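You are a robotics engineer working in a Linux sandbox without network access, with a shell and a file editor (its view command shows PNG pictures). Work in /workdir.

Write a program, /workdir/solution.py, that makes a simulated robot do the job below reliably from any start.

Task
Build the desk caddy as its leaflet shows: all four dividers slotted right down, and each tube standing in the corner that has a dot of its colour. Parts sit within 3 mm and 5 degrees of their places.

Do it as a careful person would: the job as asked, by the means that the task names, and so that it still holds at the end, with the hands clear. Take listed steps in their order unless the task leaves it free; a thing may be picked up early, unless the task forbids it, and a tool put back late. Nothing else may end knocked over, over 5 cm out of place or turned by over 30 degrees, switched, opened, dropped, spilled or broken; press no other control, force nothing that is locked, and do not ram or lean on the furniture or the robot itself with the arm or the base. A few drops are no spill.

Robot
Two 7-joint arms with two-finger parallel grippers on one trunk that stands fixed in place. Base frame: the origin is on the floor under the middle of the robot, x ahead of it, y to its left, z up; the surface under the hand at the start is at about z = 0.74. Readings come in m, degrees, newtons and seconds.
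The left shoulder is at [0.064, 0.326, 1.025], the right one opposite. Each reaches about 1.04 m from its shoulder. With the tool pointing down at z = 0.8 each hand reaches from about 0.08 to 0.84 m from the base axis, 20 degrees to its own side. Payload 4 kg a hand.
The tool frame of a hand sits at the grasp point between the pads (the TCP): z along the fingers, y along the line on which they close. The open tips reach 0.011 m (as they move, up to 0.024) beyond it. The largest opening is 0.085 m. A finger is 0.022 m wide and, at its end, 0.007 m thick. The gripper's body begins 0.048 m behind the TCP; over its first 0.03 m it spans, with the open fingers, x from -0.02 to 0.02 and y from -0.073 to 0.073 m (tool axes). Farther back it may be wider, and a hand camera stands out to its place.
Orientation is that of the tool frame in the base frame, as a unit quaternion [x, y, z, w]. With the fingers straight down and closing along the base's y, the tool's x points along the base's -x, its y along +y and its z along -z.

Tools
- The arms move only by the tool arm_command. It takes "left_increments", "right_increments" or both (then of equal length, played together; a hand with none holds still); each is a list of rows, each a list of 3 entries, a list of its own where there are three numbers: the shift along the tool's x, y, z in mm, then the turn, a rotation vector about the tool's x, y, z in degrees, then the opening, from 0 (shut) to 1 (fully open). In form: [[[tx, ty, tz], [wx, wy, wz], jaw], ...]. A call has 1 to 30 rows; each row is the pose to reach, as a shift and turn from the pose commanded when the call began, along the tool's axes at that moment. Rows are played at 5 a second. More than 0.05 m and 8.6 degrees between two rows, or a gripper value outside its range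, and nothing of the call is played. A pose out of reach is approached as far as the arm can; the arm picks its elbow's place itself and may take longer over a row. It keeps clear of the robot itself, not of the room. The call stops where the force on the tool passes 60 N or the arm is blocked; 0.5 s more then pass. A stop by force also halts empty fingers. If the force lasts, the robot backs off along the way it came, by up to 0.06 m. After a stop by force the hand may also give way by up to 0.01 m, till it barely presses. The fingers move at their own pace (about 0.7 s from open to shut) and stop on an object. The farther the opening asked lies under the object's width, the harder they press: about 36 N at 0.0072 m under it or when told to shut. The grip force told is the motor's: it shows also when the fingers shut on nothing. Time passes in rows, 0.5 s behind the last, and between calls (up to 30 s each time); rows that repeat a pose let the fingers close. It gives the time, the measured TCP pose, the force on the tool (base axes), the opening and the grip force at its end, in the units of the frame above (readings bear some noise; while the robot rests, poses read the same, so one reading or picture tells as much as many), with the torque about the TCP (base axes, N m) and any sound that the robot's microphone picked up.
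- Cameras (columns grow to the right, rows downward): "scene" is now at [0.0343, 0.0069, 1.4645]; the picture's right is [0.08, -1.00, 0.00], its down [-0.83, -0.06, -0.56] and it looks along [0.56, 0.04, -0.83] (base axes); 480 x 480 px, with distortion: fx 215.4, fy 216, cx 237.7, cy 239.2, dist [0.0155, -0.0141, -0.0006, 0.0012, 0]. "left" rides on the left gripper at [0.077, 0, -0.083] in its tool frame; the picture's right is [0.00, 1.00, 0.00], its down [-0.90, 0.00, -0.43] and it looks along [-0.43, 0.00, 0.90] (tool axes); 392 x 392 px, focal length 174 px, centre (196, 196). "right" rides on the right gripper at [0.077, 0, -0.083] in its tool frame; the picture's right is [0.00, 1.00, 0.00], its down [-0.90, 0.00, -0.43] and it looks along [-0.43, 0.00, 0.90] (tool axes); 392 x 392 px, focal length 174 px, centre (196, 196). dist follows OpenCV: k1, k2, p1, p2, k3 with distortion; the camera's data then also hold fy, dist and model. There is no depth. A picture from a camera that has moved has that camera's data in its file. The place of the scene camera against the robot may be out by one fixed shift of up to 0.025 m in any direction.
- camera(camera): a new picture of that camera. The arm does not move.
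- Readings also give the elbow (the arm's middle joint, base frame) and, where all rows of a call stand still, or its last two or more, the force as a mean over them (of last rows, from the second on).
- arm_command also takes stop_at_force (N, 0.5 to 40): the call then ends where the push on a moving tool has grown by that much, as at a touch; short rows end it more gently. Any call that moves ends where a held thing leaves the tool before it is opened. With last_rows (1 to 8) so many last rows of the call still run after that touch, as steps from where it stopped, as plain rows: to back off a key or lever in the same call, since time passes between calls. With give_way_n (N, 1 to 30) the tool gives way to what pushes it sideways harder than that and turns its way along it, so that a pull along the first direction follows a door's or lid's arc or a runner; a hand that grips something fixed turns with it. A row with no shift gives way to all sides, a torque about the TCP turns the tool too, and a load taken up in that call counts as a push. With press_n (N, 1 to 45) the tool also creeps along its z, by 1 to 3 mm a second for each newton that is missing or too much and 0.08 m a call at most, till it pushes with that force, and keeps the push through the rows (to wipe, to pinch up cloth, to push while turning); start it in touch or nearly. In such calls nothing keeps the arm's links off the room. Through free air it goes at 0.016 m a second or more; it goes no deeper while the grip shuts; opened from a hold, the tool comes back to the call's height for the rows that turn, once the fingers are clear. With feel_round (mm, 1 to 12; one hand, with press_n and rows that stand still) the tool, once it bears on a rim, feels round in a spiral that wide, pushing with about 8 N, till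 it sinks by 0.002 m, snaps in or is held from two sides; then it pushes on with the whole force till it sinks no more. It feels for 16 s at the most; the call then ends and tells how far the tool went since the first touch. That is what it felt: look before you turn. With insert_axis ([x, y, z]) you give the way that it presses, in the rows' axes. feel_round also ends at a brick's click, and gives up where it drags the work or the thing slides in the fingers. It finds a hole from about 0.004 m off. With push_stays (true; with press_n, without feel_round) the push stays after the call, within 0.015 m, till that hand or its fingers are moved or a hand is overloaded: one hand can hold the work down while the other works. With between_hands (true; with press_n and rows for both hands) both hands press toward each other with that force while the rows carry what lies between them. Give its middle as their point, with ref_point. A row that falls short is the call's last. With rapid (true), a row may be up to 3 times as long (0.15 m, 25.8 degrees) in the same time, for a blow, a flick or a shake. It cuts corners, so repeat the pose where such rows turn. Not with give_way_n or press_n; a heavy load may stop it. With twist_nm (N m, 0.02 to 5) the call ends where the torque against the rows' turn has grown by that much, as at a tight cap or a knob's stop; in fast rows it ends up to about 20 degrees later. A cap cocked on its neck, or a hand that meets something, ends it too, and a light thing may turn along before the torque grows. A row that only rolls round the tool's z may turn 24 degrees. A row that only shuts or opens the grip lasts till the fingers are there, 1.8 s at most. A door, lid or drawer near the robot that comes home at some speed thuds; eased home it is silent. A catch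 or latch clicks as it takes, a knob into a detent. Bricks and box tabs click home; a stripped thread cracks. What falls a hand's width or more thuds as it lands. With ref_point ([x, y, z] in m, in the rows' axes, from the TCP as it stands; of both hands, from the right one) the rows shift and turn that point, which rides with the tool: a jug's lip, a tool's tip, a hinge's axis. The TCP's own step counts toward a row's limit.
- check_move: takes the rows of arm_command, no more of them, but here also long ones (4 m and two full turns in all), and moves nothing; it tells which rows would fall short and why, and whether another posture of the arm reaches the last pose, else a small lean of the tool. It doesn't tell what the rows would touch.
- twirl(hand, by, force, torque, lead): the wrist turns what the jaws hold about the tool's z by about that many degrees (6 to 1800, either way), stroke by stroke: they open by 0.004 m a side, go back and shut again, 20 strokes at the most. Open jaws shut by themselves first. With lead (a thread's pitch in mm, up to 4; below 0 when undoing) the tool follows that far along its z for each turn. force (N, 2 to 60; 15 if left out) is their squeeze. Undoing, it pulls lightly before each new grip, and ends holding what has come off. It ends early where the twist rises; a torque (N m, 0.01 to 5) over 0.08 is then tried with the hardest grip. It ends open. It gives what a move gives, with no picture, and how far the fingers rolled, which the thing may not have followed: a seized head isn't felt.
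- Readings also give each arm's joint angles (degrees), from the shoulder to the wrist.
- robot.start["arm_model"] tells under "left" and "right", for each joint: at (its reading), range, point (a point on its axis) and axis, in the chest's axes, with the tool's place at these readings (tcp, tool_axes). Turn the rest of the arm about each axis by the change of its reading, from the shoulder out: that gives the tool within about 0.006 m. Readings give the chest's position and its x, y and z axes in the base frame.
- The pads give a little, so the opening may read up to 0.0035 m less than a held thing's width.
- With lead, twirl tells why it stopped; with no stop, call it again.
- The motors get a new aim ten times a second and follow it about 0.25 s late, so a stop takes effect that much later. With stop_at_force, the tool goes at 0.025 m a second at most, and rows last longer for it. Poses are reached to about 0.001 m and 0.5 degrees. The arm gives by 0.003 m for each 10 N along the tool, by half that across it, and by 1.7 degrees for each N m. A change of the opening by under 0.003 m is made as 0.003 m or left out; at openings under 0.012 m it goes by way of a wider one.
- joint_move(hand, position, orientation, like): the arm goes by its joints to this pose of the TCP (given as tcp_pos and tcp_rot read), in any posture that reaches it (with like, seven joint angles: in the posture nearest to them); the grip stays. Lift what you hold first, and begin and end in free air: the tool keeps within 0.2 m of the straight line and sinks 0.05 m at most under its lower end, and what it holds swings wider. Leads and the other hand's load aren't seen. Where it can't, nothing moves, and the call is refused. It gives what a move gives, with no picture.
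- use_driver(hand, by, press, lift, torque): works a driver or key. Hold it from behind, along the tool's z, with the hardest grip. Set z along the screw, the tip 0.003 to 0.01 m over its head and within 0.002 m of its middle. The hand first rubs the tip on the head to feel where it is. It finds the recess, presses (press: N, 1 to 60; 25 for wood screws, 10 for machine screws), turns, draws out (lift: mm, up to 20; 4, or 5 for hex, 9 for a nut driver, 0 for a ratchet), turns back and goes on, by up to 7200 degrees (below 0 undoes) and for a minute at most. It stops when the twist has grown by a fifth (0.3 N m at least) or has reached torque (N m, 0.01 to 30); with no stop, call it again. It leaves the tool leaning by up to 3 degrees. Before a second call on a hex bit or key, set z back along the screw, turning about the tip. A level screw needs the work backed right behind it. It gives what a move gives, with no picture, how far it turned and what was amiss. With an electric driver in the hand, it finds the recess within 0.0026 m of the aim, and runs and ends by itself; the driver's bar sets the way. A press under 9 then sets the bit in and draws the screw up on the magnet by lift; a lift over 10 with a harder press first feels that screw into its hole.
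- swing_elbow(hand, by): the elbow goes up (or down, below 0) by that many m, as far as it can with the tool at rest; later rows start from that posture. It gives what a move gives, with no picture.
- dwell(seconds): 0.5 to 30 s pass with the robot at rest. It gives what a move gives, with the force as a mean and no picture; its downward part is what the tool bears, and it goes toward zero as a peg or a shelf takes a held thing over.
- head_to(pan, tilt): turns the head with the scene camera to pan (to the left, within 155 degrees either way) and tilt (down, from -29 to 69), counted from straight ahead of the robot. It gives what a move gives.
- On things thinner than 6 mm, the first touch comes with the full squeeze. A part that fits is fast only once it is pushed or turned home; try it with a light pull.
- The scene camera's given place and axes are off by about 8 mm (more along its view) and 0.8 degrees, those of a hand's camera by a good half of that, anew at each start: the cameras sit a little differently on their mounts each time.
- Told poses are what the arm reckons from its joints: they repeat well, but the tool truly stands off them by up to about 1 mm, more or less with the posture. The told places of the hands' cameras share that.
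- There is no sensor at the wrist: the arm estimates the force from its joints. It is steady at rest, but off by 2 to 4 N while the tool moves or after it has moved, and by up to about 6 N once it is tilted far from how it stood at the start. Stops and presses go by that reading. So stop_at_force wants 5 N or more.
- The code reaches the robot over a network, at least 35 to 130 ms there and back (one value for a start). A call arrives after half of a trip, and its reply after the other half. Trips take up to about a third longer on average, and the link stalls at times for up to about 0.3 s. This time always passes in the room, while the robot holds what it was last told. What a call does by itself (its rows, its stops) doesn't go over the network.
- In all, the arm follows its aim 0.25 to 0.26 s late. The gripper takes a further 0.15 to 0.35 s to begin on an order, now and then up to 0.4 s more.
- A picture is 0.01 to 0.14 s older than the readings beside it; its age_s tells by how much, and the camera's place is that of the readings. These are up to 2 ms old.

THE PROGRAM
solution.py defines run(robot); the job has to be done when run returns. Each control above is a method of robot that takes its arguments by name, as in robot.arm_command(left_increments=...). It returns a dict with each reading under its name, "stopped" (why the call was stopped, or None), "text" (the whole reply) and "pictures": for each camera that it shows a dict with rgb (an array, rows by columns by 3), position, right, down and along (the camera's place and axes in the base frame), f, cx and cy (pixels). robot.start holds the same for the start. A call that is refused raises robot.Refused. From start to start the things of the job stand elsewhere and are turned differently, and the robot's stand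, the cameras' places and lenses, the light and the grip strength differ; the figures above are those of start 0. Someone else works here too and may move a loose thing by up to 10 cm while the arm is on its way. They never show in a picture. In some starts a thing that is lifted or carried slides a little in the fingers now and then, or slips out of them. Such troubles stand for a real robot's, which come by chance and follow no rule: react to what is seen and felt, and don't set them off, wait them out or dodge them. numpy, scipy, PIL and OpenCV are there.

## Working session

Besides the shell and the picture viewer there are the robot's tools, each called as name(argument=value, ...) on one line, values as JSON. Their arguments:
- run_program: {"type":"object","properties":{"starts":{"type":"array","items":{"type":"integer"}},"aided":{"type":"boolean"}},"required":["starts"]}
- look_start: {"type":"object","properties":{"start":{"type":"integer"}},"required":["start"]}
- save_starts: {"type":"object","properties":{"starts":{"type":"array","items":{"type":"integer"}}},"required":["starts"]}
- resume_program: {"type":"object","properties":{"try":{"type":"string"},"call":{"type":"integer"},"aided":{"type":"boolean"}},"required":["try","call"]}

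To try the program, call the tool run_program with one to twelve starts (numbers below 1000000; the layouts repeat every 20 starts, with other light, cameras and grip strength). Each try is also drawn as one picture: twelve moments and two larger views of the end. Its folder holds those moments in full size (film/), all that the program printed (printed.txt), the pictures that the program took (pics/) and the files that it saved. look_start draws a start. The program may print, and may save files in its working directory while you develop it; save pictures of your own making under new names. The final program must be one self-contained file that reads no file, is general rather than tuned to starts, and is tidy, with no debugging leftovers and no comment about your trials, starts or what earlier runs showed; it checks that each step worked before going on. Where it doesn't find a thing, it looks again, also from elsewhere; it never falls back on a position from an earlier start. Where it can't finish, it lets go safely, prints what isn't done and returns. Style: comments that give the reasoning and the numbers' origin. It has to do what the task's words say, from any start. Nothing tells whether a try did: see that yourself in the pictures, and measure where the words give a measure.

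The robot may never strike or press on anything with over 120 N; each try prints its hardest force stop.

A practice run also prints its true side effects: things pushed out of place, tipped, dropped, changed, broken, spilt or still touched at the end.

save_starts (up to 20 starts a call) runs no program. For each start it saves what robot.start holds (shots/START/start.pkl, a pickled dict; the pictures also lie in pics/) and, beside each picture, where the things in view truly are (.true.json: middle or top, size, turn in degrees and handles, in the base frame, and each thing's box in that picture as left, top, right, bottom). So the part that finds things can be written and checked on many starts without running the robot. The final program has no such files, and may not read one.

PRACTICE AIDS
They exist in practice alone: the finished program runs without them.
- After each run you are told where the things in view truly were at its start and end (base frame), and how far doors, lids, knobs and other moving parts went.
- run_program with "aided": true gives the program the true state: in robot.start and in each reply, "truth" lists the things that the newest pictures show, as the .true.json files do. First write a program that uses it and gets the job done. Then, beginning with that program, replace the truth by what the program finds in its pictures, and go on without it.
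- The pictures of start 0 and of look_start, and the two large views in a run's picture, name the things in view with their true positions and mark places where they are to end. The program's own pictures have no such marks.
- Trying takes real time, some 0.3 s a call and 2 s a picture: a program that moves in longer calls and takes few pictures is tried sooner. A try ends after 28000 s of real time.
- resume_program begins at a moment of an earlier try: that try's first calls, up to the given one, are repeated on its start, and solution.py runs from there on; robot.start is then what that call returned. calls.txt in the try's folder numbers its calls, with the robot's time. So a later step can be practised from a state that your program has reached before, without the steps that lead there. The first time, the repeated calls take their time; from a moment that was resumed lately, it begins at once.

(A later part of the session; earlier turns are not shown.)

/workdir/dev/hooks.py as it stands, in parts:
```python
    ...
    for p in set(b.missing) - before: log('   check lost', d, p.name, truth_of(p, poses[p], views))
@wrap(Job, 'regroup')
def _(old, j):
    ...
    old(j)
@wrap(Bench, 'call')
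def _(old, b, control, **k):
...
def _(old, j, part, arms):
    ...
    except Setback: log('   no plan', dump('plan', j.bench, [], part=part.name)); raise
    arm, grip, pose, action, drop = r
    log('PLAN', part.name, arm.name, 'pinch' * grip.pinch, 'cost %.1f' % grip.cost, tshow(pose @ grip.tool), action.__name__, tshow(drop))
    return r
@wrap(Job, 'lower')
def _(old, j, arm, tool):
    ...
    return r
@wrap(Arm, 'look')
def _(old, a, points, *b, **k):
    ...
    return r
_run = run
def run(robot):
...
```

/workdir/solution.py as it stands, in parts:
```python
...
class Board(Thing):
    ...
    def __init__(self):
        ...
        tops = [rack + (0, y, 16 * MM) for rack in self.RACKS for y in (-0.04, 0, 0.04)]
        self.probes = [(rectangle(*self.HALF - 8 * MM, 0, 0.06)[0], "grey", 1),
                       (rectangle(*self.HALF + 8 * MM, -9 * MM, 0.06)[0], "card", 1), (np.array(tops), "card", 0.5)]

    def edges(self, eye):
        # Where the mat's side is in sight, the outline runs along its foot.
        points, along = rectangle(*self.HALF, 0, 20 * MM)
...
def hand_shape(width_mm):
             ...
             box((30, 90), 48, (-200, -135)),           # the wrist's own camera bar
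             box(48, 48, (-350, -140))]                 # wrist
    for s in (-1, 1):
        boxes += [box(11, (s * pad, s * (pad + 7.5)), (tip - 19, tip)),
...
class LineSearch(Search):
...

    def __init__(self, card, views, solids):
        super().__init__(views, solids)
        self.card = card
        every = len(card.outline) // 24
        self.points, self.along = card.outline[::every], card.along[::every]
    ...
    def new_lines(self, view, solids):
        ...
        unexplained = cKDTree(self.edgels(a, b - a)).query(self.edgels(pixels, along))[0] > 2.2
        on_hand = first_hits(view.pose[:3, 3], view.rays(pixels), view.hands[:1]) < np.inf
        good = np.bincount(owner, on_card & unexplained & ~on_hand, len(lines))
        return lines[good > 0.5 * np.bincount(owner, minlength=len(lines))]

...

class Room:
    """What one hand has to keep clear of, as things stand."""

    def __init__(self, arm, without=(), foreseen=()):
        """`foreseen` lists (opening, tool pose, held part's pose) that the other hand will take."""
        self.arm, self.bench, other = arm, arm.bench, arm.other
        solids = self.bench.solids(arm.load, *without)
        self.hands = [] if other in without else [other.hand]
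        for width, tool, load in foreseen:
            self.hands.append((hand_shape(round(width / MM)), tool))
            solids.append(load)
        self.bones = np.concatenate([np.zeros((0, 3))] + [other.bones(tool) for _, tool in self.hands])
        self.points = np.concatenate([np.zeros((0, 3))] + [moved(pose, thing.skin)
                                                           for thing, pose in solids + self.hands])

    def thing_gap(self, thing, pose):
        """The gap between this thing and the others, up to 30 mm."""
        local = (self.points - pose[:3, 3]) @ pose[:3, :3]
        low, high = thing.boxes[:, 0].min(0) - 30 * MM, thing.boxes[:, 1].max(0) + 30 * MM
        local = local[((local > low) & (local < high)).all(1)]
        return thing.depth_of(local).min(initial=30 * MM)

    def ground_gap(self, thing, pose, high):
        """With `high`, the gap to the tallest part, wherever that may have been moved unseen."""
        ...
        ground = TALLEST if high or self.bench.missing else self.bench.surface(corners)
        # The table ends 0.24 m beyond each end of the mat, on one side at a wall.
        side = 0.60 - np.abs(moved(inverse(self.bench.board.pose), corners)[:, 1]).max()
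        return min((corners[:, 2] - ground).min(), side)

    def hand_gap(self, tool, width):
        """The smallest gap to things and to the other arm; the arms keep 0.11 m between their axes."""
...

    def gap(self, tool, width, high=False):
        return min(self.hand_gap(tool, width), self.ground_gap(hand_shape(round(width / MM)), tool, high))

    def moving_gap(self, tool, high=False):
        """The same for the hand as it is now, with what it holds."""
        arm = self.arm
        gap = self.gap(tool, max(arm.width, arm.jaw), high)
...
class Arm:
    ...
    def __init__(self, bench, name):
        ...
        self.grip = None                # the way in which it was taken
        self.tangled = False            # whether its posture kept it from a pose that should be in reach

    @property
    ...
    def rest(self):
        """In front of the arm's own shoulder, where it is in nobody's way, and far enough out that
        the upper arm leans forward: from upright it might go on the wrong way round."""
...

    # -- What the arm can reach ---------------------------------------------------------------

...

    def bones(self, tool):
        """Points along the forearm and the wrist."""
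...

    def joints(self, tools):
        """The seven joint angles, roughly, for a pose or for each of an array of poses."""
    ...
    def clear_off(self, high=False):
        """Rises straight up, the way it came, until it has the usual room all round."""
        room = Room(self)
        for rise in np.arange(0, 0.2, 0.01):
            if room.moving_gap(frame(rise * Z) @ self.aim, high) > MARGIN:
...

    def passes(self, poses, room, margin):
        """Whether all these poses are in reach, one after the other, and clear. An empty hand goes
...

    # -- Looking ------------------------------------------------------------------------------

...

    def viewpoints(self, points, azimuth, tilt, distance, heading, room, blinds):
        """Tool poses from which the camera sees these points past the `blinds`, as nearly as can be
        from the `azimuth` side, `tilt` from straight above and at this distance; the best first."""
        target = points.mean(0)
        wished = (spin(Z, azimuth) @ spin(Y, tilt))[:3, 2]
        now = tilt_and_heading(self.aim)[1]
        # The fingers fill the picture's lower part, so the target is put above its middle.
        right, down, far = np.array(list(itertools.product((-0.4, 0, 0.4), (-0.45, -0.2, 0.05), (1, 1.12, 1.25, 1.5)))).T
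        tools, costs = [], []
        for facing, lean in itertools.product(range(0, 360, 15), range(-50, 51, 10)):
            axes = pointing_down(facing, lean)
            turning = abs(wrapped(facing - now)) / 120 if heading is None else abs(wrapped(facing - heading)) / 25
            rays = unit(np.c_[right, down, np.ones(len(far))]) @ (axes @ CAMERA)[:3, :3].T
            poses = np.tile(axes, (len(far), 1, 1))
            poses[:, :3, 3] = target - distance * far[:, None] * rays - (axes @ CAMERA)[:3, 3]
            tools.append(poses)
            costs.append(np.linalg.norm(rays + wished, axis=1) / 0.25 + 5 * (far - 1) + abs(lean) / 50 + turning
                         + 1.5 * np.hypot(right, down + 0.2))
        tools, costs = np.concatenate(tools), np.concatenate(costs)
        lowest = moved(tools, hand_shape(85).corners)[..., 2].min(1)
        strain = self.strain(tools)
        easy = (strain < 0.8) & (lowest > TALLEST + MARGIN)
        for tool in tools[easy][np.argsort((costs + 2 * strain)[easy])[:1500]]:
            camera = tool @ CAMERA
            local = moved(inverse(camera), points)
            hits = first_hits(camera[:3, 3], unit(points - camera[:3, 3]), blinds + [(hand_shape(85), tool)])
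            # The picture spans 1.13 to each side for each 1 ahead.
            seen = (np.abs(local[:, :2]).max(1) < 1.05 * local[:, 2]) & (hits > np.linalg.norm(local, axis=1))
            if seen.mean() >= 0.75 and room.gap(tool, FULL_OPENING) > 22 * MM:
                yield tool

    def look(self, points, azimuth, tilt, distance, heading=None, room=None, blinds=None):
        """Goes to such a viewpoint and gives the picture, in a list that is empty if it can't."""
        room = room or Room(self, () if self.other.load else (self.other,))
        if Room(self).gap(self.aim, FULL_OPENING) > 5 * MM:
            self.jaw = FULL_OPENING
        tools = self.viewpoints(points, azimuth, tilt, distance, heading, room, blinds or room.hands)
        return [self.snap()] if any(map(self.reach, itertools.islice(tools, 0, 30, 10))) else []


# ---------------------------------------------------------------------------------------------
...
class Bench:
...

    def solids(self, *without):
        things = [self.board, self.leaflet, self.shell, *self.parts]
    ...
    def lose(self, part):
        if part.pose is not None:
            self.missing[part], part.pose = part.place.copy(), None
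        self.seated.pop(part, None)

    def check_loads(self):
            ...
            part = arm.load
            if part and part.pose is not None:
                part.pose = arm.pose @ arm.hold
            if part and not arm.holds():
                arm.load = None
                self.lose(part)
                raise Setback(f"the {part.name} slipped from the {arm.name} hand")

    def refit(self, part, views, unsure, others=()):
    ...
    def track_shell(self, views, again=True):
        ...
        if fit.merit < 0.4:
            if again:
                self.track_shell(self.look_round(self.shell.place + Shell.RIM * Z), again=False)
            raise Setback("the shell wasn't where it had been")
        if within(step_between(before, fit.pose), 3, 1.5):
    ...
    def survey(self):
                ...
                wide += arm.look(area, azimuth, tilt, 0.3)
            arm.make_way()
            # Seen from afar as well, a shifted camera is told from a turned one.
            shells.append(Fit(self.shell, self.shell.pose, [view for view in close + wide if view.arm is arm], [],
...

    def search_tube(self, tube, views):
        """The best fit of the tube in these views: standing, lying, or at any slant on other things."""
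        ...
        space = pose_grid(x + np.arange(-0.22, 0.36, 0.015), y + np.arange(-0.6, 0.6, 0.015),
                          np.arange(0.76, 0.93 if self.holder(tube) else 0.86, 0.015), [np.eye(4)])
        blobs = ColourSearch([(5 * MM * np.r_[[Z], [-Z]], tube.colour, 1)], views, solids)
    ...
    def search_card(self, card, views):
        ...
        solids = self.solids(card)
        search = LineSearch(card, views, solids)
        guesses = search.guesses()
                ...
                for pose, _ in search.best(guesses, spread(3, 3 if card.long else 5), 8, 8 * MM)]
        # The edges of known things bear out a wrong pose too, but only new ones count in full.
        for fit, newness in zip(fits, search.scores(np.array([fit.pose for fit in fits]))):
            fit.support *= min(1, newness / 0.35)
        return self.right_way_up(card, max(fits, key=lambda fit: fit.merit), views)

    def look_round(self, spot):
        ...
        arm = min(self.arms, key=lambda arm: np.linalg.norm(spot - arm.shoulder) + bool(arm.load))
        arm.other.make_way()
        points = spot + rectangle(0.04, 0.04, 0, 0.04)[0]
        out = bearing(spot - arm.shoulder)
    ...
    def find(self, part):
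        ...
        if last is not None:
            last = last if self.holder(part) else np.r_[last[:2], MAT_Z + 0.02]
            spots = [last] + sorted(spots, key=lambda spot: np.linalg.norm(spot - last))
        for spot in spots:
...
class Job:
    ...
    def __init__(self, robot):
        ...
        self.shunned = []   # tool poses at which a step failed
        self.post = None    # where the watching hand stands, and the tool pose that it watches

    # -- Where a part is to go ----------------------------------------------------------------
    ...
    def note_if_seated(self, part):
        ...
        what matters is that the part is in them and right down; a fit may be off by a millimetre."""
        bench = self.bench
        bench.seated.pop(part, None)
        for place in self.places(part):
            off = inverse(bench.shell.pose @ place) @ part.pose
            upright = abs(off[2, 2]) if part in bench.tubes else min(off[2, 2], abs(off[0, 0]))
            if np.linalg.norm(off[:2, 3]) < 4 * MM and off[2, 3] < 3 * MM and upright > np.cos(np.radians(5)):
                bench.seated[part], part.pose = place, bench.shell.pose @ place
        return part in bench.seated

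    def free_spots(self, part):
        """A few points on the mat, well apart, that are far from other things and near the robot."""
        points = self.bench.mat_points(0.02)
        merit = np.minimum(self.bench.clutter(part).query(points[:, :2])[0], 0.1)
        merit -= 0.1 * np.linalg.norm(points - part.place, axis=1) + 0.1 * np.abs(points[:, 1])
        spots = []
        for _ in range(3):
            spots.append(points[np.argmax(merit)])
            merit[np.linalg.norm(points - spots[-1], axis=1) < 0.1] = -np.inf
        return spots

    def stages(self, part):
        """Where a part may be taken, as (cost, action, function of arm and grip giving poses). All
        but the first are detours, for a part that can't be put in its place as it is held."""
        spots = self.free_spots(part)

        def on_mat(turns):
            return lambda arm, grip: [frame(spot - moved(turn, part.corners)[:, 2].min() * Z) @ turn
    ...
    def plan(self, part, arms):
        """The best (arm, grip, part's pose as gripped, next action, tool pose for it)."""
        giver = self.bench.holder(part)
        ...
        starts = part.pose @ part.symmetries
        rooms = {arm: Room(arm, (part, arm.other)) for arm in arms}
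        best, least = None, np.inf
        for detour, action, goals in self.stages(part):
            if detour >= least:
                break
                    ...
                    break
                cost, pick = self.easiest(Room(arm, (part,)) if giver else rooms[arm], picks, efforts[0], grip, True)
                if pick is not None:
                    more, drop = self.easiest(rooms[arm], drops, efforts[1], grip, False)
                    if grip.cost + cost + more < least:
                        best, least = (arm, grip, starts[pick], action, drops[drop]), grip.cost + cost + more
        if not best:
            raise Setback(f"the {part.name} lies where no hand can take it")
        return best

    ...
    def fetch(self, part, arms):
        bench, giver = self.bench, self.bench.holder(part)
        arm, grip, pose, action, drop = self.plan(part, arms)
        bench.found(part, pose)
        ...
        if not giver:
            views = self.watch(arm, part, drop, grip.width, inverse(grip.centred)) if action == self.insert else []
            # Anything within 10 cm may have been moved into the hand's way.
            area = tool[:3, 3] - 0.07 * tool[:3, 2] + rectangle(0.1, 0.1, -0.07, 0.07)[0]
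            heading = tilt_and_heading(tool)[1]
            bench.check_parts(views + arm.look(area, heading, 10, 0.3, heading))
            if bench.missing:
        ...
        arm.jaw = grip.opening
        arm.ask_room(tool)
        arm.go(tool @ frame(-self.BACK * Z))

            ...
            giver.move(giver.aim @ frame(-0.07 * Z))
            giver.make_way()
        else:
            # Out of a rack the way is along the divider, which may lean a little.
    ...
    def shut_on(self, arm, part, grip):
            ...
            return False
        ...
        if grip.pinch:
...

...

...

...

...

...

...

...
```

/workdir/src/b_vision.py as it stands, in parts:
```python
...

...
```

```bash
cd /workdir && cp -r src /tmp/src_016 && cat > /tmp/e.py <<'E'
exec(open('dev/ed.py').read())
edit('a')
between("        self.probes = [(rectangle(*self.HALF - 8 * MM, 0, 0.06)[0], \"grey\", 1),", "    def edges(self, eye):\n        # Where the mat's side", '''        # The racks look like the table, so they count little: just enough to tell the ends apart.
        self.probes = [(rectangle(*self.HALF - 10 * MM, 0, 0.06)[0], "grey", 1),
                       (rectangle(*self.HALF - 50 * MM, 0, 0.08)[0], "grey", 1),
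                       (rectangle(*self.HALF + 12 * MM, -9 * MM, 0.06)[0], "card", 1),
                       (np.array(tops), "card", 0.1)]

''')
sub('''             box(48, 48, (-350, -140))]                 # wrist
''','''             box(48, 48, (-250, -140)),                 # flange
             box(56, 56, (-360, -250))]                 # wrist
''')

edit('c')
between('class Room:', '    def thing_gap', '''class Room:
    """What one hand has to keep clear of, as things stand."""
    # The wall stands 0.64 m from the mat's middle, beyond one of its ends.
    HALF_WIDTH = 0.615
    # The joints reach 0.06 m from an arm's axis, and the robot itself stops arms 0.125 m apart.
    APART = 0.14

    def __init__(self, arm, without=(), other_at=None):
        """`other_at` lists the poses to reckon with for the other hand, if not its present one."""
        self.arm, self.bench, other = arm, arm.bench, arm.other
        tools = np.reshape(other.pose if other_at is None else other_at, (-1, 4, 4))
        self.hands = [(other.hand[0], tool) for tool in tools]
        self.bones = cKDTree(other.bones(tools).reshape(-1, 3))
        solids = self.bench.solids(arm.load, other.load, *without) + self.hands
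        if other.load and other.load not in without:
            solids += [(other.load, tool @ other.hold) for tool in tools]
        self.points = np.concatenate([moved(pose, thing.skin) for thing, pose in solids])

    def arm_gap(self, tools):
        """The gap between the two arms, for a pose or for each of an array of poses."""
        return self.bones.query(self.arm.bones(tools))[0].min(-1) - self.APART

''')
sub('''        # The table ends 0.24 m beyond each end of the mat, on one side at a wall.
        side = 0.60 - np.abs''','''        side = self.HALF_WIDTH - np.abs''')
between('    def hand_gap(self, tool, width):','    def moving_gap','''    def gap(self, tool, width, high=False):
        """The smallest gap round the hand at this pose and opening."""
        hand = hand_shape(round(width / MM))
        return min(self.thing_gap(hand, tool), self.ground_gap(hand, tool, high), self.arm_gap(tool))

''')
sub('''        self.tangled = False            # whether its posture kept it from a pose that should be in reach
''','''        self.fumbled = False            # whether it is in doubt how the part sits in the fingers
        self.tangled = False            # whether the arm has got into a posture that isn't reckoned with
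        self.arrived = 0                # the time of its last travel
''')
between('''        """In front of the arm's own shoulder, where''','    # -- What the arm can reach','''        """Beyond its end of the mat, in nobody's way, and far enough ahead that the upper arm leans
        forward: from upright it might go on the wrong way round."""
        beyond = 0 if self.bench.board.pose is None else self.side * self.bench.board.place[1] + 0.46
        return frame((0.47, self.side * max(beyond, abs(self.shoulder[1])), 1.02)) @ pointing_down(0)

''')
between('    def bones(self, tool):','    def joints','''    def bones(self, tools):
        """Points along the forearm and the wrist, and one in the cameras."""
        elbow, wrist = (self.shoulder + joint for joint in self.elbow_and_wrist(tools))
        hand = np.array([(0, 0, -0.26), (0, 0, -0.21), (0, 0, -0.16), (0.05, 0, -0.14)])
        return np.concatenate([np.linspace(elbow, wrist, 8, axis=-2), moved(tools, hand)], -2)

''')
sub('''        room = Room(self)
        for rise in np.arange(0, 0.2, 0.01):''','''        room = Room(self, other_at=[])
        for rise in np.arange(0, 0.2, 0.01):''')
between('    def passes(self, poses, room, margin):','    # -- Looking ---','''    def passes(self, poses, room, ends):
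        """Whether all these poses are in reach, one after the other, and clear. Toward the way's
        `ends`, each a (pose, gap), the margin may narrow to what there is."""
        poses = np.array(poses)
        if np.isinf(self.strain(poses[2:])).any() or np.abs(np.diff(self.joints(poses), axis=0)).max() > 45:
            return False
        margins = MARGIN
        for end, gap in ends:
            margins = np.minimum(margins, gap - MM + 0.1 * np.linalg.norm((poses - end)[:, :2, 3], axis=1))
        # An empty hand goes below the parts' tops only straight up or down.
        high = not self.load and not np.allclose(poses[0, :2], poses[-1, :2])
        return all(room.moving_gap(pose, high) > margin for pose, margin in zip(poses[:0:-1], margins[:0:-1]))

    def route(self, start, goal):
        """Legs (from, to, long way round) to the goal, or None. A metre of extra height costs as
        much as 6 of level way. A far goal may be in reach only at a lower level than the start."""
        room = Room(self)
        ends = [(end, room.moving_gap(end)) for end in (start, goal)]
        if ends[1][1] < 0:
            return None
        level = max(start[2, 3], goal[2, 3])
        options = [(cost + 6 * abs(extra), points, level + extra)
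                   for points, cost in self.bench.ways(self, start, goal)
                   for extra in (0, 0.015, 0.03, 0.05, 0.08, 0.12, 0.17, 0.23, -0.04, -0.08, -0.12)]
        ways = [[start, goal]] if not self.load else []
        for _, points, z in sorted(options, key=lambda option: option[0])[:600]:
            # The hand makes its whole turn on the first level leg.
            ways.append([start, raised(start, z), *(frame((*point, z), goal[:3, :3]) for point in points),
                         raised(goal, z), goal])
        winding = -self.side * (self.joints(goal) - self.joints(start))[[0, 6]].sum()
        tried = {}
        for way in ways:
            legs = []
            for a, b in zip(way, way[1:]):
                if np.abs(a - b).max() < 0.5 * MM:
                    continue
                # The last joint has stops, so the hand may have to turn the long way round.
                turn = wrapped(tilt_and_heading(b)[1] - tilt_and_heading(a)[1])
                long_way = abs(turn) > 20 and abs(turn - winding) > 180
                key = a.tobytes(), b.tobytes()
                if key not in tried:
                    tried[key] = self.passes([a] + sweep(a, b, 15 * MM, long_way), room, ends)
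                if not tried[key]:
                    break
                legs.append((a, b, long_way))
            else:
                return legs
        return None

    def reach(self, goal):
        """Travels to the goal clear of everything, and gives whether there was a way."""
        legs = self.route(self.aim, goal)
        if legs is None and not self.load:
            halves = self.route(self.aim, self.rest), self.route(self.rest, goal)
            legs = None if None in halves else halves[0] + halves[1]
        for a, b, long_way in legs or []:
            # 0.1 m/s with a part, 0.2 m/s without; each leg ends at rest, so no corner is cut.
            poses = sweep(a, b, (20 if self.load else 40) * MM, long_way)
            for stretch in np.array_split(poses, 1 + len(poses) // 14):
                self.arrived = self.bench.readings["time"]
                self.play(stretch)
                self.mind_posture()
        return legs is not None

    def mind_posture(self):
        """As the hand turns, the elbow drifts round toward the wall or the other arm; and past a
        straight wrist, the forearm may have twisted by half a turn."""
        elbow = self.bench.readings[self.name + "_elbow"] - self.shoulder
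        if np.linalg.norm(elbow - self.elbow_and_wrist(self.aim)[0]) > 0.07:
            self.bench.call("swing_elbow", hand=self.name, by=0.2)
        self.tangled |= abs(self.bench.readings[self.name + "_joint angles"][4]) > 125

    def go(self, goal):
        if not self.reach(goal):
            raise Setback(f"the {self.name} hand finds no clear way")

    def go_home(self):
        """Takes an empty hand to its rest. A tangled arm goes there by its joints."""
        if not (self.load or self.tangled or within(step_between(self.aim, self.rest), 20, 10)):
            self.clear_off(high=True)
            if not self.reach(self.rest):
                self.tangled = True
        if self.tangled:
            self.unwind()

''')
between('    def viewpoints(self',None,'''    def viewpoints(self, points, azimuth, tilt, distance, heading, room, blinds):
        """Tool poses from which the camera sees these points past the `blinds`, as nearly as can be
        from the `azimuth` side, `tilt` from straight above and at this distance; the best first."""
        target = points.mean(0)
        wished = (spin(Z, azimuth) @ spin(Y, tilt))[:3, 2]
        now = tilt_and_heading(self.aim)[1]
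        # The fingers fill the picture's lower part, so the target is put above its middle.
        right, down, far = np.array(list(itertools.product((-0.4, 0, 0.4), (-0.45, -0.2, 0.05), (1, 1.12, 1.25, 1.5)))).T
        tools, costs = [], []
        for facing, lean in itertools.product(range(0, 360, 15), range(-50, 51, 10)):
            axes = pointing_down(facing, lean)
            turning = abs(wrapped(facing - now)) / 120 if heading is None else abs(wrapped(facing - heading)) / 25
            rays = unit(np.c_[right, down, np.ones(len(far))]) @ (axes @ CAMERA)[:3, :3].T
            poses = np.tile(axes, (len(far), 1, 1))
            poses[:, :3, 3] = target - distance * far[:, None] * rays - (axes @ CAMERA)[:3, 3]
            tools.append(poses)
            costs.append(np.linalg.norm(rays + wished, axis=1) / 0.25 + 5 * (far - 1) + abs(lean) / 50 + turning
                         + 1.5 * np.hypot(right, down + 0.2))
        tools, costs = np.concatenate(tools), np.concatenate(costs)
        lowest = moved(tools, hand_shape(85).corners)[..., 2].min(1)
        strain, q = self.strain(tools), self.joints(tools)
        # There are poses enough to choose from, so the wrist can be kept well bent and untwisted.
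        easy = (strain < 0.8) & (q[:, 5] > 22) & (np.abs(q[:, 4]) < 55)
        easy &= (lowest > TALLEST + MARGIN) & (room.arm_gap(tools) > 2 * MARGIN)
        for tool in tools[easy][np.argsort((costs + 2 * strain)[easy])[:1500]]:
            camera = tool @ CAMERA
            local = moved(inverse(camera), points)
            hits = first_hits(camera[:3, 3], unit(points - camera[:3, 3]), blinds + [(hand_shape(85), tool)])
            # The picture spans 1.13 to each side for each 1 ahead.
            seen = (np.abs(local[:, :2]).max(1) < 1.05 * local[:, 2]) & (hits > np.linalg.norm(local, axis=1))
            if seen.mean() >= 0.75 and room.gap(tool, FULL_OPENING) > 2 * MARGIN:
                yield tool

    def face(self, points, azimuth, tilt, distance, heading=None, room=None, blinds=()):
        """Goes to such a viewpoint, and gives whether it found one."""
        room = room or Room(self)
        self.jaw = FULL_OPENING
        tools = self.viewpoints(points, azimuth, tilt, distance, heading, room, [self.other.hand, *blinds])
        return any(map(self.reach, itertools.islice(tools, 0, 30, 10)))

    def look(self, *wishes):
        """The picture from there, in a list that is empty if there is no such viewpoint."""
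        return [self.snap()] if self.face(*wishes) else []
''')

edit('d')
sub('''    def solids(self, *without):''','''    def withdraw(self):
        """Sends the empty hands to rest. The last to come leaves first, as it knows a way out."""
        for arm in sorted(self.arms, key=lambda arm: -arm.arrived):
            arm.go_home()

    def solids(self, *without):''')
sub('''        if part.pose is not None:
            self.missing[part], part.pose = part.place.copy(), None
        self.seated.pop(part, None)
''','''        """The part isn't where it was thought to be. If it is held, it is to be set down first."""
        if self.holder(part):
            self.holder(part).fumbled = True
        else:
            self.missing[part], part.pose = part.place.copy(), None
            self.seated.pop(part, None)
''')
sub('''            if part and part.pose is not None:
                part.pose = arm.pose @ arm.hold
            if part and not arm.holds():
                arm.load = None
                self.lose(part)
                raise Setback(f"the {part.name} slipped from the {arm.name} hand")
''','''            if part:
                part.pose = arm.pose @ arm.hold
                if not arm.holds():
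                    arm.load = None
                    self.lose(part)
                    raise Setback(f"the {part.name} slipped from the {arm.name} hand")
''')
sub('''            if again:
                self.track_shell(''','''            if again:
                self.withdraw()
                self.track_shell(''')
sub("            arm.make_way()\n","            arm.go_home()\n")
sub("np.arange(0.76, 0.93 if self.holder(tube) else 0.86, 0.015)","np.arange(0.76, 0.86, 0.015)")
sub("        arm.other.make_way()\n","        arm.other.go_home()\n")
sub("            last = last if self.holder(part) else np.r_[last[:2], MAT_Z + 0.02]\n","            last = np.r_[last[:2], MAT_Z + 0.02]\n")
sub('''        # The edges of known things bear out a wrong pose too, but only new ones count in full.
        for fit, newness in zip(fits, search.scores(np.array([fit.pose for fit in fits]))):
            fit.support *= min(1, newness / 0.35)
''','''        # The edges of known things bear out a wrong pose too, but only new ones count in full.
        for fit, newness in zip(fits, search.scores(np.array([fit.pose for fit in fits]))):
            fit.support *= min(1, newness / 0.35) * (1 if self.rests(card, fit.pose) else 0.5)
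''')
sub('''    def search_tube(self, tube, views):''','''    def rests(self, part, pose):
        """Whether a part at this pose would lie on something, neither afloat nor sunk in."""
        points = moved(pose, part.skin)
        gaps = [thing.depth_of(moved(inverse(at), points)).min() for thing, at in self.solids(part)]
        return abs(min((points[:, 2] - self.surface(points)).min(), *gaps)) < 4 * MM

    def search_tube(self, tube, views):''')
sub("search = LineSearch(card, views, solids)","search = LineSearch(card, views, solids, self.board, self.leaflet)")

edit('b')
sub('''    def __init__(self, card, views, solids):
        super().__init__(views, solids)
        self.card = card
''','''    def __init__(self, card, views, solids, board, leaflet):
        super().__init__(views, solids)
        self.card, self.board, self.leaflet = card, board, leaflet
''')
sub('''        on_hand = first_hits(view.pose[:3, 3], view.rays(pixels), view.hands[:1]) < np.inf
        good = np.bincount(owner, on_card & unexplained & ~on_hand, len(lines))
''','''        # The leaflet has dividers drawn on it, and the table's own edges would pass for theirs.
        eye, rays = view.pose[:3, 3], view.rays(pixels)
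        blind = first_hits(eye, rays, view.hands[:1] + [(self.leaflet, self.leaflet.pose)]) < np.inf
        ground = eye + rays * (TABLE_Z - eye[2]) / np.minimum(rays[:, 2:], -0.01)
        good = np.bincount(owner, on_card & unexplained & ~blind & self.board.near(ground), len(lines))
''')
edit('a')
sub('''    def edges(self, eye):
        # Where the mat's side''','''    def near(self, points):
        """Which points lie over the table, 15 mm or more inside its edges. The table reaches 25 mm
        beyond the mat's front and 0.24 m beyond its ends."""
        front = self.pose[:2, 0] * np.sign(self.pose[0, 0])
        offsets = points[:, :2] - self.place[:2]
        return (np.abs(offsets @ front - 0.11) < 0.29) & (np.abs(offsets @ self.pose[:2, 1]) < 0.605)

    def edges(self, eye):
        # Where the mat's side''')

edit('e')
sub("        self.post = None    # where the watching hand stands, and the tool pose that it watches\n","")
sub('''        rooms = {arm: Room(arm, (part, arm.other)) for arm in arms}
''','''        rooms = {arm: (Room(arm, [part]), Room(arm, [part], arm.other.rest)) for arm in arms}
''')
sub("self.easiest(Room(arm, (part,)) if giver else rooms[arm], picks","self.easiest(rooms[arm][0], picks")
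sub("self.easiest(rooms[arm], drops","self.easiest(rooms[arm][1], drops")
sub('''        """The best (arm, grip, part's pose as gripped, next action, tool pose for it)."""''','''        """The best (arm, grip, part's pose as gripped), with a view to where the part is to go."""''')
sub("        for detour, action, goals in self.stages(part):\n            if detour >= least","        for detour, _, goals in self.stages(part):\n            if detour >= least")
sub("more, drop = self.easiest(","more, _ = self.easiest(")
sub("(arm, grip, starts[pick], action, drops[drop]), grip.cost","(arm, grip, starts[pick]), grip.cost")
sub('''        if not best:
            raise Setback(f"the {part.name} lies where''','''        if not best:
            self.bench.lose(part)
            raise Setback(f"the {part.name} lies where''')
sub("arm, grip, pose, action, drop = self.plan(part, arms)","arm, grip, pose = self.plan(part, arms)")
sub('''            views = self.watch(arm, part, drop, grip.width, inverse(grip.centred)) if action == self.insert else []
''','')
sub("bench.check_parts(views + arm.look(area, heading, 10, 0.3, heading))","bench.check_parts(arm.look(area, heading, 10, 0.3, heading))")
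sub("        arm.ask_room(tool)\n","")
sub("            giver.make_way()\n","            giver.go_home()\n")
sub("arm.load, arm.grip, arm.hold = part, grip, inverse(grip.centred)","arm.load, arm.grip, arm.hold, arm.fumbled = part, grip, inverse(grip.centred), False")
between("    def deliver(self","            if len(ends):",'''    def deliver(self, arm):
        """Takes the held part to the best place that this hand can reach with it."""
        part, room = arm.load, Room(arm)
        for _, action, goals in self.stages(part):
            ends = [] if arm.fumbled and action != self.set_down else goals(arm, arm.grip)
''')
between("    def set_down(self","    def line_up",'''    def set_down(self, arm, tool):
        arm.go(frame(25 * MM * Z) @ tool)
        self.put_down(arm)

    def put_down(self, arm):
        """Lowers the held part onto whatever is below, and lets go. It may tip or roll then."""
        part = arm.load
        height = moved(part.pose, part.corners)[:, 2].min() - TABLE_Z
        arm.approach(frame(-(height + 15 * MM) * Z) @ arm.aim, 3 * MM, 7, expected=30 * MM)
        arm.let_go(arm.grip.release)
        self.bench.lose(part)
        arm.move(arm.aim @ frame(-self.BACK * Z))

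    def watch(self, arm, tool):
        """Posts the other hand where it sees the held part's foot, clear of its way down to `tool`."""
        part, watcher = arm.load, arm.other
        toward = watcher.shoulder - part.place
        if part in self.bench.cards:
            # A divider's own hand sees it edge on, so this one looks at its face.
            toward = part.pose[:3, 1] * np.sign(part.pose[:3, 1] @ toward)
        points = moved(part.pose, part.skin)
        points = points[points[:, 2] < points[:, 2].min() + 0.025][::7]
        watcher.face(points, bearing(toward), 55, 0.2, room=Room(watcher, other_at=[arm.pose, tool]),
                     blinds=self.bench.solids(part))

''')
sub('''        if bench.track_shell(views) and np.linalg.norm((bench.shell.pose @ place - part.pose)[:2, 3]) > 0.012:
            raise Setback("the shell has been moved")
''','''        bench.track_shell(views)
''')
sub("for drop in (0, -6, -12, 6) for swing in (0, -7, 7)]","for drop in (0, -7, -14, 7) for swing in (0, -7, 7, -15, 15, -24, 24)]")
between("    def insert(self, arm, tool):","        # The openings leave",'''    def insert(self, arm, planned):
        bench, part = self.bench, arm.load
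        place = inverse(bench.shell.pose) @ planned @ arm.hold
        arm.go(frame(self.HOVER * Z) @ planned)
        self.watch(arm, planned)
''')
sub('''                near = within(step_between(arm.pose, frame(self.HOVER * Z) @ tool), 3, 1.2)
                if near:
''','''                if not within(step_between(planned, tool), 15, 6):
                    raise Setback(f"the {part.name} or the shell has shifted, so the way is planned anew")
                if within(step_between(arm.pose, frame(self.HOVER * Z) @ tool), 3, 1.2):
''')
sub('''        arm.shift(45 * MM * Z, 8 * MM)
        arm.clear_off()
''','''        arm.shift(self.HOVER * Z, 8 * MM)
''')
between("        bench = self.bench\n        if bench.missing:","    def build(self):",'''        bench = self.bench
        bench.withdraw()
        if bench.missing:
            lost = next(iter(bench.missing))
            bench.find(lost)
            self.note_if_seated(lost)
        elif bench.holder(part):
            self.deliver(bench.holder(part))
        else:
            self.fetch(part, bench.arms)

    def review(self):
        """Looks the whole caddy over from all sides."""
        self.bench.withdraw()
        self.inspect(self.bench.parts, self.bench.look_round(self.bench.shell.place + 0.06 * Z))

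    @staticmethod
    def attempt(step, *arguments):
        try:
            step(*arguments)
            return True
        except Setback as setback:
            print(f"Setback: {setback}")
            return False

''')
sub('''            self.attempt(lambda: self.inspect(bench.parts, bench.look_round(bench.shell.place + 0.06 * Z)))
            if len(bench.seated) == len(bench.parts):''','''            if self.attempt(self.review) and len(bench.seated) == len(bench.parts):''')
between("        for arm in self.bench.arms:\n            if arm.load:\n                self.attempt(self.deliver, arm, 2)","        undone =",'''        for arm in self.bench.arms:
            arm.fumbled = True
            for step in (self.deliver, self.put_down):
                if arm.load:
                    self.attempt(self.bench.withdraw)
                    self.attempt(step, arm)
        self.attempt(self.bench.withdraw) or self.attempt(self.bench.withdraw)
''')

edit('h')
between("@wrap(Job, 'regroup')","@wrap(Bench, 'call')",'''_att = Job.attempt
def _attempt(step, *a):
    ok = _att(step, *a); r = _B[0].readings
    if not ok: log('      ', *['%s F%s q%s' % (np.round(np.array(r[a + '_tcp_pos']) * 1000), np.round(r[a + '_ft_force']), np.round(r[a + '_joint angles'])) for a in ('left', 'right')])
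    return ok
Job.attempt = staticmethod(_attempt)
''')
sub('''    arm, grip, pose, action, drop = r
    log('PLAN', part.name, arm.name, 'pinch' * grip.pinch, 'cost %.1f' % grip.cost, tshow(pose @ grip.tool), action.__name__, tshow(drop))
    return r
''','''    arm, grip, pose = r
    log('PLAN', part.name, arm.name, 'pinch' * grip.pinch, 'cost %.1f' % grip.cost, tshow(pose @ grip.tool))
    return r
for _n in ('insert', 'hand_over', 'set_down'):
    @wrap(Job, _n)
    def _(old, j, arm, tool):
        log('  TO', old.__name__, tshow(tool)); return old(j, arm, tool)
@wrap(Arm, 'unwind')
def _(old, a):
    if a.tangled: log('   unwind', a.name, np.round(a.bench.readings[a.name + '_joint angles']))
    return old(a)
''')
between("@wrap(Arm, 'look')","_run = run",'''@wrap(Arm, 'face')
def _(old, a, points, *b, **k):
    r = old(a, points, *b, **k)
    if not r: log('   no view', a.name, points.mean(0), np.round(b[:3], 2), dump('view', a.bench, [], points=points, arm=a.name, wish=b))
    elif 'room' in k: log('    watch', a.name, tshow(a.aim), 'eye', (((a.aim @ CAMERA)[:3, 3] - points.mean(0)) * 1000).round())
    return r
''')
E
python3 /tmp/e.py && dev/build.sh dev/hooks.py && python3 -m pyflakes solution.py 2>/dev/null | head; cat > dev/brief.sh <<'E'
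#!/bin/bash
# brief.sh run-dirs: the log without the lines that went well
for d in "$@"; do echo "== $d"; awk '
/refit/ { for(i=1;i<=NF;i++) if($i=="m"){m=$(i+1)}; if (m+0>=0.55) next }
/shut True|lower True|  watch |  swing /{next}
/  touch / { if ($0 ~ /\(9,\) \{\}/ && $0 ~ / [0-9]\.[0-9 ]?\] \(9/) next }
/PLAN (short|long)|TO insert/ { if ($0 !~ /pinch/ && ENVIRON["ALL"]=="") next }
/search  /{ if ($0 !~ /m 0\.[0-6]/) next }
/^ +[0-9]+ +[0-9]+    (short|long|yellow|blue|purple|green)/{next}
/survey \[/ { if ($0 ~ /missing \[\]/) next }
/no route|no view/ { if (++nr > 8) next }
{print}' $d/log.txt | cut -c1-${W:-170} | head -${N:-45}; done
E
cat > /tmp/w.py <<'E'
exec(open('dev/off.py').read())
for run in ('016_start2','016_start5','016_start7','016_start11'):
    V=[]
    for f in sorted(glob.glob(f'runs/{run}/pics/0[01]*.png'))[3:6]:
        j=json.load(open(f[:-4]+'.json')); j['rgb']=cv2.imread(f)[...,::-1]
        H=[(hand_shape(85),frame((0.47,0.335*s,1.02))@pointing_down(0)) for s in (1,-1)]
        V.append(View(j,H))
    class R: start=pickle.load(open('shots/2/start.pkl','rb'))
    b=Bench(R)
    poses = pose_grid(np.arange(0.25, 0.85, 0.012), np.arange(-0.5, 0.5, 0.012), [MAT_Z],[spin(Z, yaw) for yaw in range(-90, 90, 12)])
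    b.shell.pose,sc=ColourSearch(b.shell.probes, V[:1], []).best(poses, spread((6, 6, 0), (0, 0, 5)))[0]
    b.find_board_and_leaflet(V)
    print(run,show(b.board.pose),show(b.leaflet.pose))
for f in sorted(glob.glob('runs/01[56]*/d01_survey.pkl')):
    b,V,d=restore(f); b.board.pose=None; b.find_parts(V); print(f,show(b.board.pose),[p.name for p in b.missing])
for f in sorted(glob.glob('runs/015_start[57]/d*_search.pkl')):
    b,V,d=restore(f); p=b.named[d['part']]
    if p in b.cards:
        b.board.pose=frame((0.462,0.094 if 'start5' in f else -0.056,MAT_Z))
        t=time.time(); r=b.search_card(p,V); print(f,p.name,r and (round(r.merit,2),show(r.pose)),round(time.time()-t,1),[t['centre'] for t in V[0].truth if t['name'].startswith(p.name[:4])])
E
python3 /tmp/w.py
```

```text
2111 solution.py
016_start2 [511.  139.6 749.    0.    0.    0.6] [758.8  93.4 740.    0.4  20.   -2. ]
016_start5 [464.1  98.9 749.    0.    0.    0.6] [714.   89.3 740.   -1.3  20.    7.6]
016_start7 [459.9 -48.1 749.    0.    0.   -0.1] [703.5 -25.  740.    0.2  20.   -1.2]
016_start11 [621.2 145.2 749.    0.    0.   -0.1] [872.2  77.  740.    1.4  20.   -7.9]
runs/015_start11/d01_survey.pkl [610.2 145.4 749.    0.    0.   -0.1] []
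runs/015_start2/d01_survey.pkl [512.3 143.7 749.    0.    0.    0.1] []
runs/015_start5/d01_survey.pkl [461.8  93.6 749.    0.    0.   -0. ] []
runs/015_start7/d01_survey.pkl [462.5 -56.1 749.    0.    0.    0.1] []
runs/016_start11/d01_survey.pkl [611.8 145.7 749.    0.    0.    0. ] []
runs/016_start5/d01_survey.pkl [461.7  93.5 749.    0.    0.    0. ] []
runs/016_start7/d01_survey.pkl [462.5 -56.4 749.    0.    0.    0.1] []
runs/015_start5/d02_search.pkl long divider (np.float64(0.59), array([ 503.6, -324.5,  788.3,    0.5,   64.7, -167.9])) 2.1 [[0.585, 0.354, 0.805]]
runs/015_start5/d03_search.pkl long divider (np.float64(0.58), array([ 517.8, -323.8,  787.7,    0.1,   64.2, -168. ])) 1.8 [[0.585, 0.354, 0.805]]
runs/015_start5/d04_search.pkl long divider (np.float64(0.59), array([ 627.2, -141.4,  805.9,    6. ,   -5. ,  -89.7])) 2.0 [[0.585, 0.354, 0.805]]
runs/015_start7/d04_search.pkl short divider 1 (np.float64(0.93), array([392.2, 204. , 768.5,  -0. ,  -0.1,  90.1])) 1.4 [[0.512, 0.204, 0.769], [0.452, 0.204, 0.769], [0.392, 0.204, 0.769]]
runs/015_start7/d12_search.pkl short divider 2 (np.float64(0.97), array([489.1, 100.2, 751.9,  45.9,  99.3,  96.7])) 1.0 [[0.512, 0.204, 0.769], [0.489, 0.1, 0.751], [0.502, -0.104, 0.773]]
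runs/015_start7/d16_search.pkl short divider 2 (np.float64(0.97), array([489.3,  99.9, 752.2, -83.6,  38.7, -38.5])) 1.1 [[0.512, 0.204, 0.769], [0.489, 0.1, 0.751], [0.502, -0.104, 0.773]]
```

```bash
cd /workdir && cat > /tmp/w.py <<'E'
exec(open('dev/off.py').read())
ims=[]
for f in ('runs/015_start5/d02_search.pkl','runs/015_start5/d04_search.pkl'):
    b,V,d=restore(f); p=b.named[d['part']]
    b.board.pose=frame((0.462,0.094,MAT_Z))
    print([q.name for q in b.missing],[(q.name,show(q.pose)) for q in b.tubes])
    r=b.search_card(p,V); print(r.merit,r.seen,b.rests(p,r.pose))
    S=LineSearch(p,V,b.solids(p),b.board,b.leaflet); print(S.scores(r.pose[None]))
    for v,L in zip(V,S.lines):
        im=np.ascontiguousarray(draw(v,[(p,r.pose)],b.solids(p),sc=1))
        for l in L: cv2.line(im,tuple(int(x) for x in l[0]),tuple(int(x) for x in l[1]),(255,0,255),1)
        ims.append(cv2.resize(im,(300,300)))
sheet(ims,4)
E
python3 /tmp/w.py
```

```text
['long divider'] [('yellow tube', array([ 706.6, -183.6,  760.7,   -1.7,   89.7,    1.7])), ('blue tube', array([602.7, -46.1, 804.4,  -0.2,  -0.1,  -0. ])), ('purple tube', array([ 483. , -131.1,  789.2,    0.3,    0.3,  129.9])), ('green tube', array([ 424.2, -216.3,  789.4,    0.1,    0. ,   -0. ]))]
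0.5857644592884531 839 True
[0.33]
['long divider'] [('yellow tube', array([ 706.6, -183.6,  760.7,   -1.7,   89.7,    1.7])), ('blue tube', array([602.7, -46.1, 804.4,  -0.2,  -0.1,  -0. ])), ('purple tube', array([ 483. , -131.1,  789.2,    0.3,    0.3,  129.9])), ('green tube', array([ 424.2, -216.3,  789.4,    0.1,    0. ,   -0. ]))]
0.5852234118319002 713 True
[0.39]
```

View /tmp/a.png

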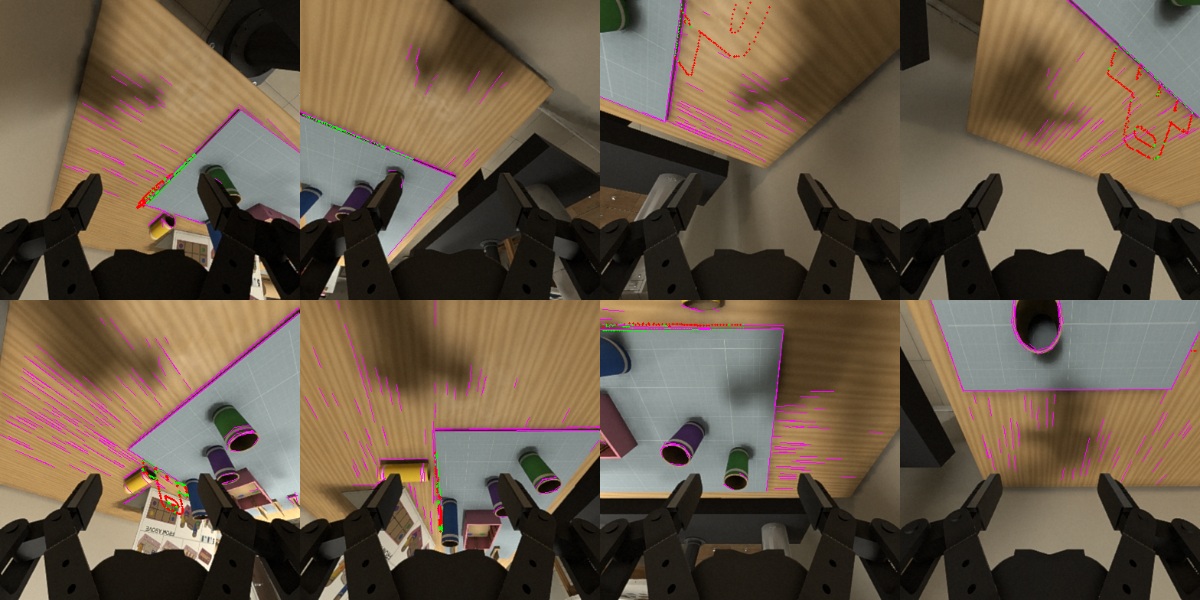

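```bash
cd /workdir && cat > /tmp/e.py <<'E'
exec(open('dev/ed.py').read())
edit('a')
sub('''        tops = [rack + (0, y, 16 * MM)''','''        self.ridges = np.r_[self.ridges, Thing("mat", [box(*self.HALF / MM, (-9, 0))]).ridges]
        tops = [rack + (0, y, 16 * MM)''')
edit('b')
sub('''    outline that the pictures bear out, `seen` the number of visible outline points.''','''    outline that the pictures bear out, `worst` that share in the view that bears it out least, and
    `seen` the number of visible outline points.''')
sub("self.pose, self.support, self.seen = guess, 0, 0","self.pose, self.support, self.worst, self.seen = guess, 0, 0, 0")
sub("self.support = self.seen = 0","self.support = self.worst = self.seen = 0")
sub('''            self.support, self.seen = np.mean(clear * (np.abs(miss + slopes @ step) < 1.2)), len(clear)
''','''            agreed = clear * (np.abs(miss + slopes @ step) < 1.2)
            self.support, self.seen = agreed.mean(), len(agreed)
            # A view of few points says little, so 20 average ones are counted in with each.
            self.worst = ((np.bincount(owner, agreed) + 20 * self.support) / (np.bincount(owner) + 20)).min()
''')
edit('d')
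sub('''        # The edges of known things bear out a wrong pose too, but only new ones count in full.
        for fit, newness in zip(fits, search.scores(np.array([fit.pose for fit in fits]))):
            fit.support *= min(1, newness / 0.35) * (1 if self.rests(card, fit.pose) else 0.5)
''','''        # Known edges bear out a wrong pose too, and so does any line in a view that has it edge on.
        for fit, newness in zip(fits, search.scores(np.array([fit.pose for fit in fits]))):
            fit.support = (fit.support + fit.worst) / 2 * min(1, newness / 0.35)
            fit.support *= 1 if self.rests(card, fit.pose) else 0.5
''')
E
python3 /tmp/e.py; cat > /tmp/w.py <<'E'
exec(open('dev/off.py').read())
for f in sorted(glob.glob('runs/015_start[57]/d*_search.pkl')):
    b,V,d=restore(f); p=b.named[d['part']]
    if p in b.cards:
        b.board.pose=frame((0.462,0.094 if 'start5' in f else -0.056,MAT_Z))
        t=time.time(); r=b.search_card(p,V); print(f,p.name,r and (round(r.merit,2),round(r.worst,2),show(r.pose)),round(time.time()-t,1))
E
python3 /tmp/w.py; dev/build.sh dev/hooks.py
```

```text
runs/015_start5/d02_search.pkl long divider (np.float64(0.09), np.float64(0.13), array([ 611.2, -299.4,  834. ,   42.6,   35.7,   17.2])) 1.5
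runs/015_start5/d03_search.pkl long divider (np.float64(0.09), np.float64(0.12), array([ 608.5, -298.3,  832.9,   42.9,   37.3,   17.4])) 1.6
runs/015_start5/d04_search.pkl long divider (np.float64(0.33), np.float64(0.35), array([ 722.9, -325.7,  772.2,   43.1,  -43. ,  -84.6])) 1.5
runs/015_start7/d04_search.pkl short divider 1 (np.float64(0.85), np.float64(0.86), array([604.4, 222.7, 769.3,  74.4, -76.3, -65.1])) 1.0
runs/015_start7/d12_search.pkl short divider 2 (np.float64(0.97), np.float64(0.99), array([489.1, 100.2, 751.9,  45.9,  99.3,  96.7])) 1.0
runs/015_start7/d16_search.pkl short divider 2 (np.float64(0.97), np.float64(0.98), array([489.3,  99.9, 752.2, -83.6,  38.7, -38.5])) 1.0
2117 solution.py
```

run_program(starts=[5,2,11], aided=true)

```text
start 5: the program ran to its end; ended at 1021 s after 632 calls; force stops 0; side effects: none; picture: runs/018_start5/film.png
truly, at the start (base frame, m): short divider middle [0.512, 0.354, 0.769], turned -90.0 degrees; short divider middle [0.452, 0.354, 0.769], turned -90.0 degrees; short divider middle [0.392, 0.354, 0.769], turned -90.0 degrees; long handle divider middle [0.585, 0.354, 0.805], turned -90.0 degrees; blue paper tube middle [0.603, -0.046, 0.804], turned 174.0 degrees; yellow paper tube middle [0.707, -0.184, 0.76], turned -88.0 degrees; green paper tube middle [0.424, -0.216, 0.789], turned -174.0 degrees; purple paper tube middle [0.483, -0.131, 0.789], turned -94.0 degrees; caddy shell middle [0.502, 0.094, 0.772], turned -90.0 degrees; desk caddy project board middle [0.462, 0.094, 0.752], turned -90.0 degrees; desk caddy leaflet middle [0.795, 0.11, 0.873], turned -82.0 degrees
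truly, at the end (base frame, m): short divider middle [0.506, 0.141, 0.773], turned 179.0 degrees; short divider middle [0.505, 0.093, 0.773], turned 180.0 degrees; short divider middle [0.505, 0.045, 0.773], turned 179.0 degrees; long handle divider middle [0.505, 0.093, 0.809], turned -91.0 degrees; blue paper tube middle [0.531, 0.165, 0.808], turned -131.0 degrees; yellow paper tube middle [0.529, 0.02, 0.808], turned 120.0 degrees; green paper tube middle [0.481, 0.165, 0.793], turned -62.0 degrees; purple paper tube middle [0.48, 0.021, 0.793], turned -107.0 degrees; cardboard base middle [0.696, 0.563, 0.745], turned 84.0 degrees
Setback: the green tube isn't right in its place
Setback: the short divider 3 lies where no hand can take it
Setback: the short divider 3 lies where no hand can take it
Setback: the short divider 3 isn't where it was
Setback: the short divider 3 isn't where it was
Setback: the short divider 3 isn't where it was
Setback: the short divider 3 lies where no hand can take it
Not in place: short divider 3

start 2: the program ran to its end; ended at 713 s after 459 calls; force stops 0; side effects: none; picture: runs/018_start2/film.png
truly, at the start (base frame, m): short divider middle [0.562, 0.404, 0.769], turned -90.0 degrees; short divider middle [0.502, 0.404, 0.769], turned -90.0 degrees; short divider middle [0.442, 0.404, 0.769], turned -90.0 degrees; long handle divider middle [0.635, 0.404, 0.805], turned -90.0 degrees; blue paper tube middle [0.647, -0.017, 0.804], turned -123.0 degrees; yellow paper tube middle [0.696, -0.312, 0.76], turned 19.0 degrees; green paper tube middle [0.499, -0.3, 0.76], turned 0.0 degrees; purple paper tube middle [0.474, -0.049, 0.789], turned 110.0 degrees; caddy shell middle [0.552, 0.144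, 0.772], turned -90.0 degrees; desk caddy project board middle [0.512, 0.144, 0.752], turned -90.0 degrees; desk caddy leaflet middle [0.812, 0.084, 0.873], turned -93.0 degrees; cardboard base middle [0.781, 0.6, 0.745], turned 89.0 degrees
truly, at the end (base frame, m): short divider middle [0.553, 0.192, 0.773], turned -179.0 degrees; short divider middle [0.554, 0.144, 0.773], turned -179.0 degrees; short divider middle [0.555, 0.096, 0.773], turned -179.0 degrees; long handle divider middle [0.555, 0.144, 0.809], turned -89.0 degrees; blue paper tube middle [0.576, 0.217, 0.808], turned -74.0 degrees; yellow paper tube middle [0.58, 0.072, 0.808], turned 73.0 degrees; green paper tube middle [0.529, 0.215, 0.793], turned -165.0 degrees; purple paper tube middle [0.531, 0.071, 0.793], turned 89.0 degrees; cardboard base middle [0.781, 0.6, 0.745], turned 89.0 degrees
Setback: the yellow tube isn't where it was
The caddy is built.

start 11: the program ran to its end; ended at 574 s after 377 calls; force stops 0; side effects: none; picture: runs/018_start11/film.png
truly, at the start (base frame, m): short divider middle [0.662, 0.404, 0.769], turned -90.0 degrees; short divider middle [0.602, 0.404, 0.769], turned -90.0 degrees; short divider middle [0.542, 0.404, 0.769], turned -90.0 degrees; long handle divider middle [0.735, 0.404, 0.805], turned -90.0 degrees; blue paper tube middle [0.751, -0.063, 0.804], turned -16.0 degrees; yellow paper tube middle [0.739, -0.21, 0.804], turned 32.0 degrees; green paper tube middle [0.615, -0.195, 0.789], turned 30.0 degrees; purple paper tube middle [0.583, -0.038, 0.789], turned -122.0 degrees; desk caddy project board middle [0.612, 0.144, 0.752], turned -90.0 degrees; caddy shell middle [0.652, 0.144, 0.772], turned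 -90.0 degrees
truly, at the end (base frame, m): short divider middle [0.653, 0.192, 0.773], turned 180.0 degrees; short divider middle [0.653, 0.144, 0.773], turned 179.0 degrees; short divider middle [0.652, 0.095, 0.773], turned 179.0 degrees; long handle divider middle [0.652, 0.144, 0.809], turned -90.0 degrees; blue paper tube middle [0.677, 0.215, 0.808], turned -56.0 degrees; yellow paper tube middle [0.676, 0.071, 0.808], turned 87.0 degrees; green paper tube middle [0.629, 0.216, 0.793], turned 61.0 degrees; purple paper tube middle [0.627, 0.072, 0.793], turned -71.0 degrees
The caddy is built.
```

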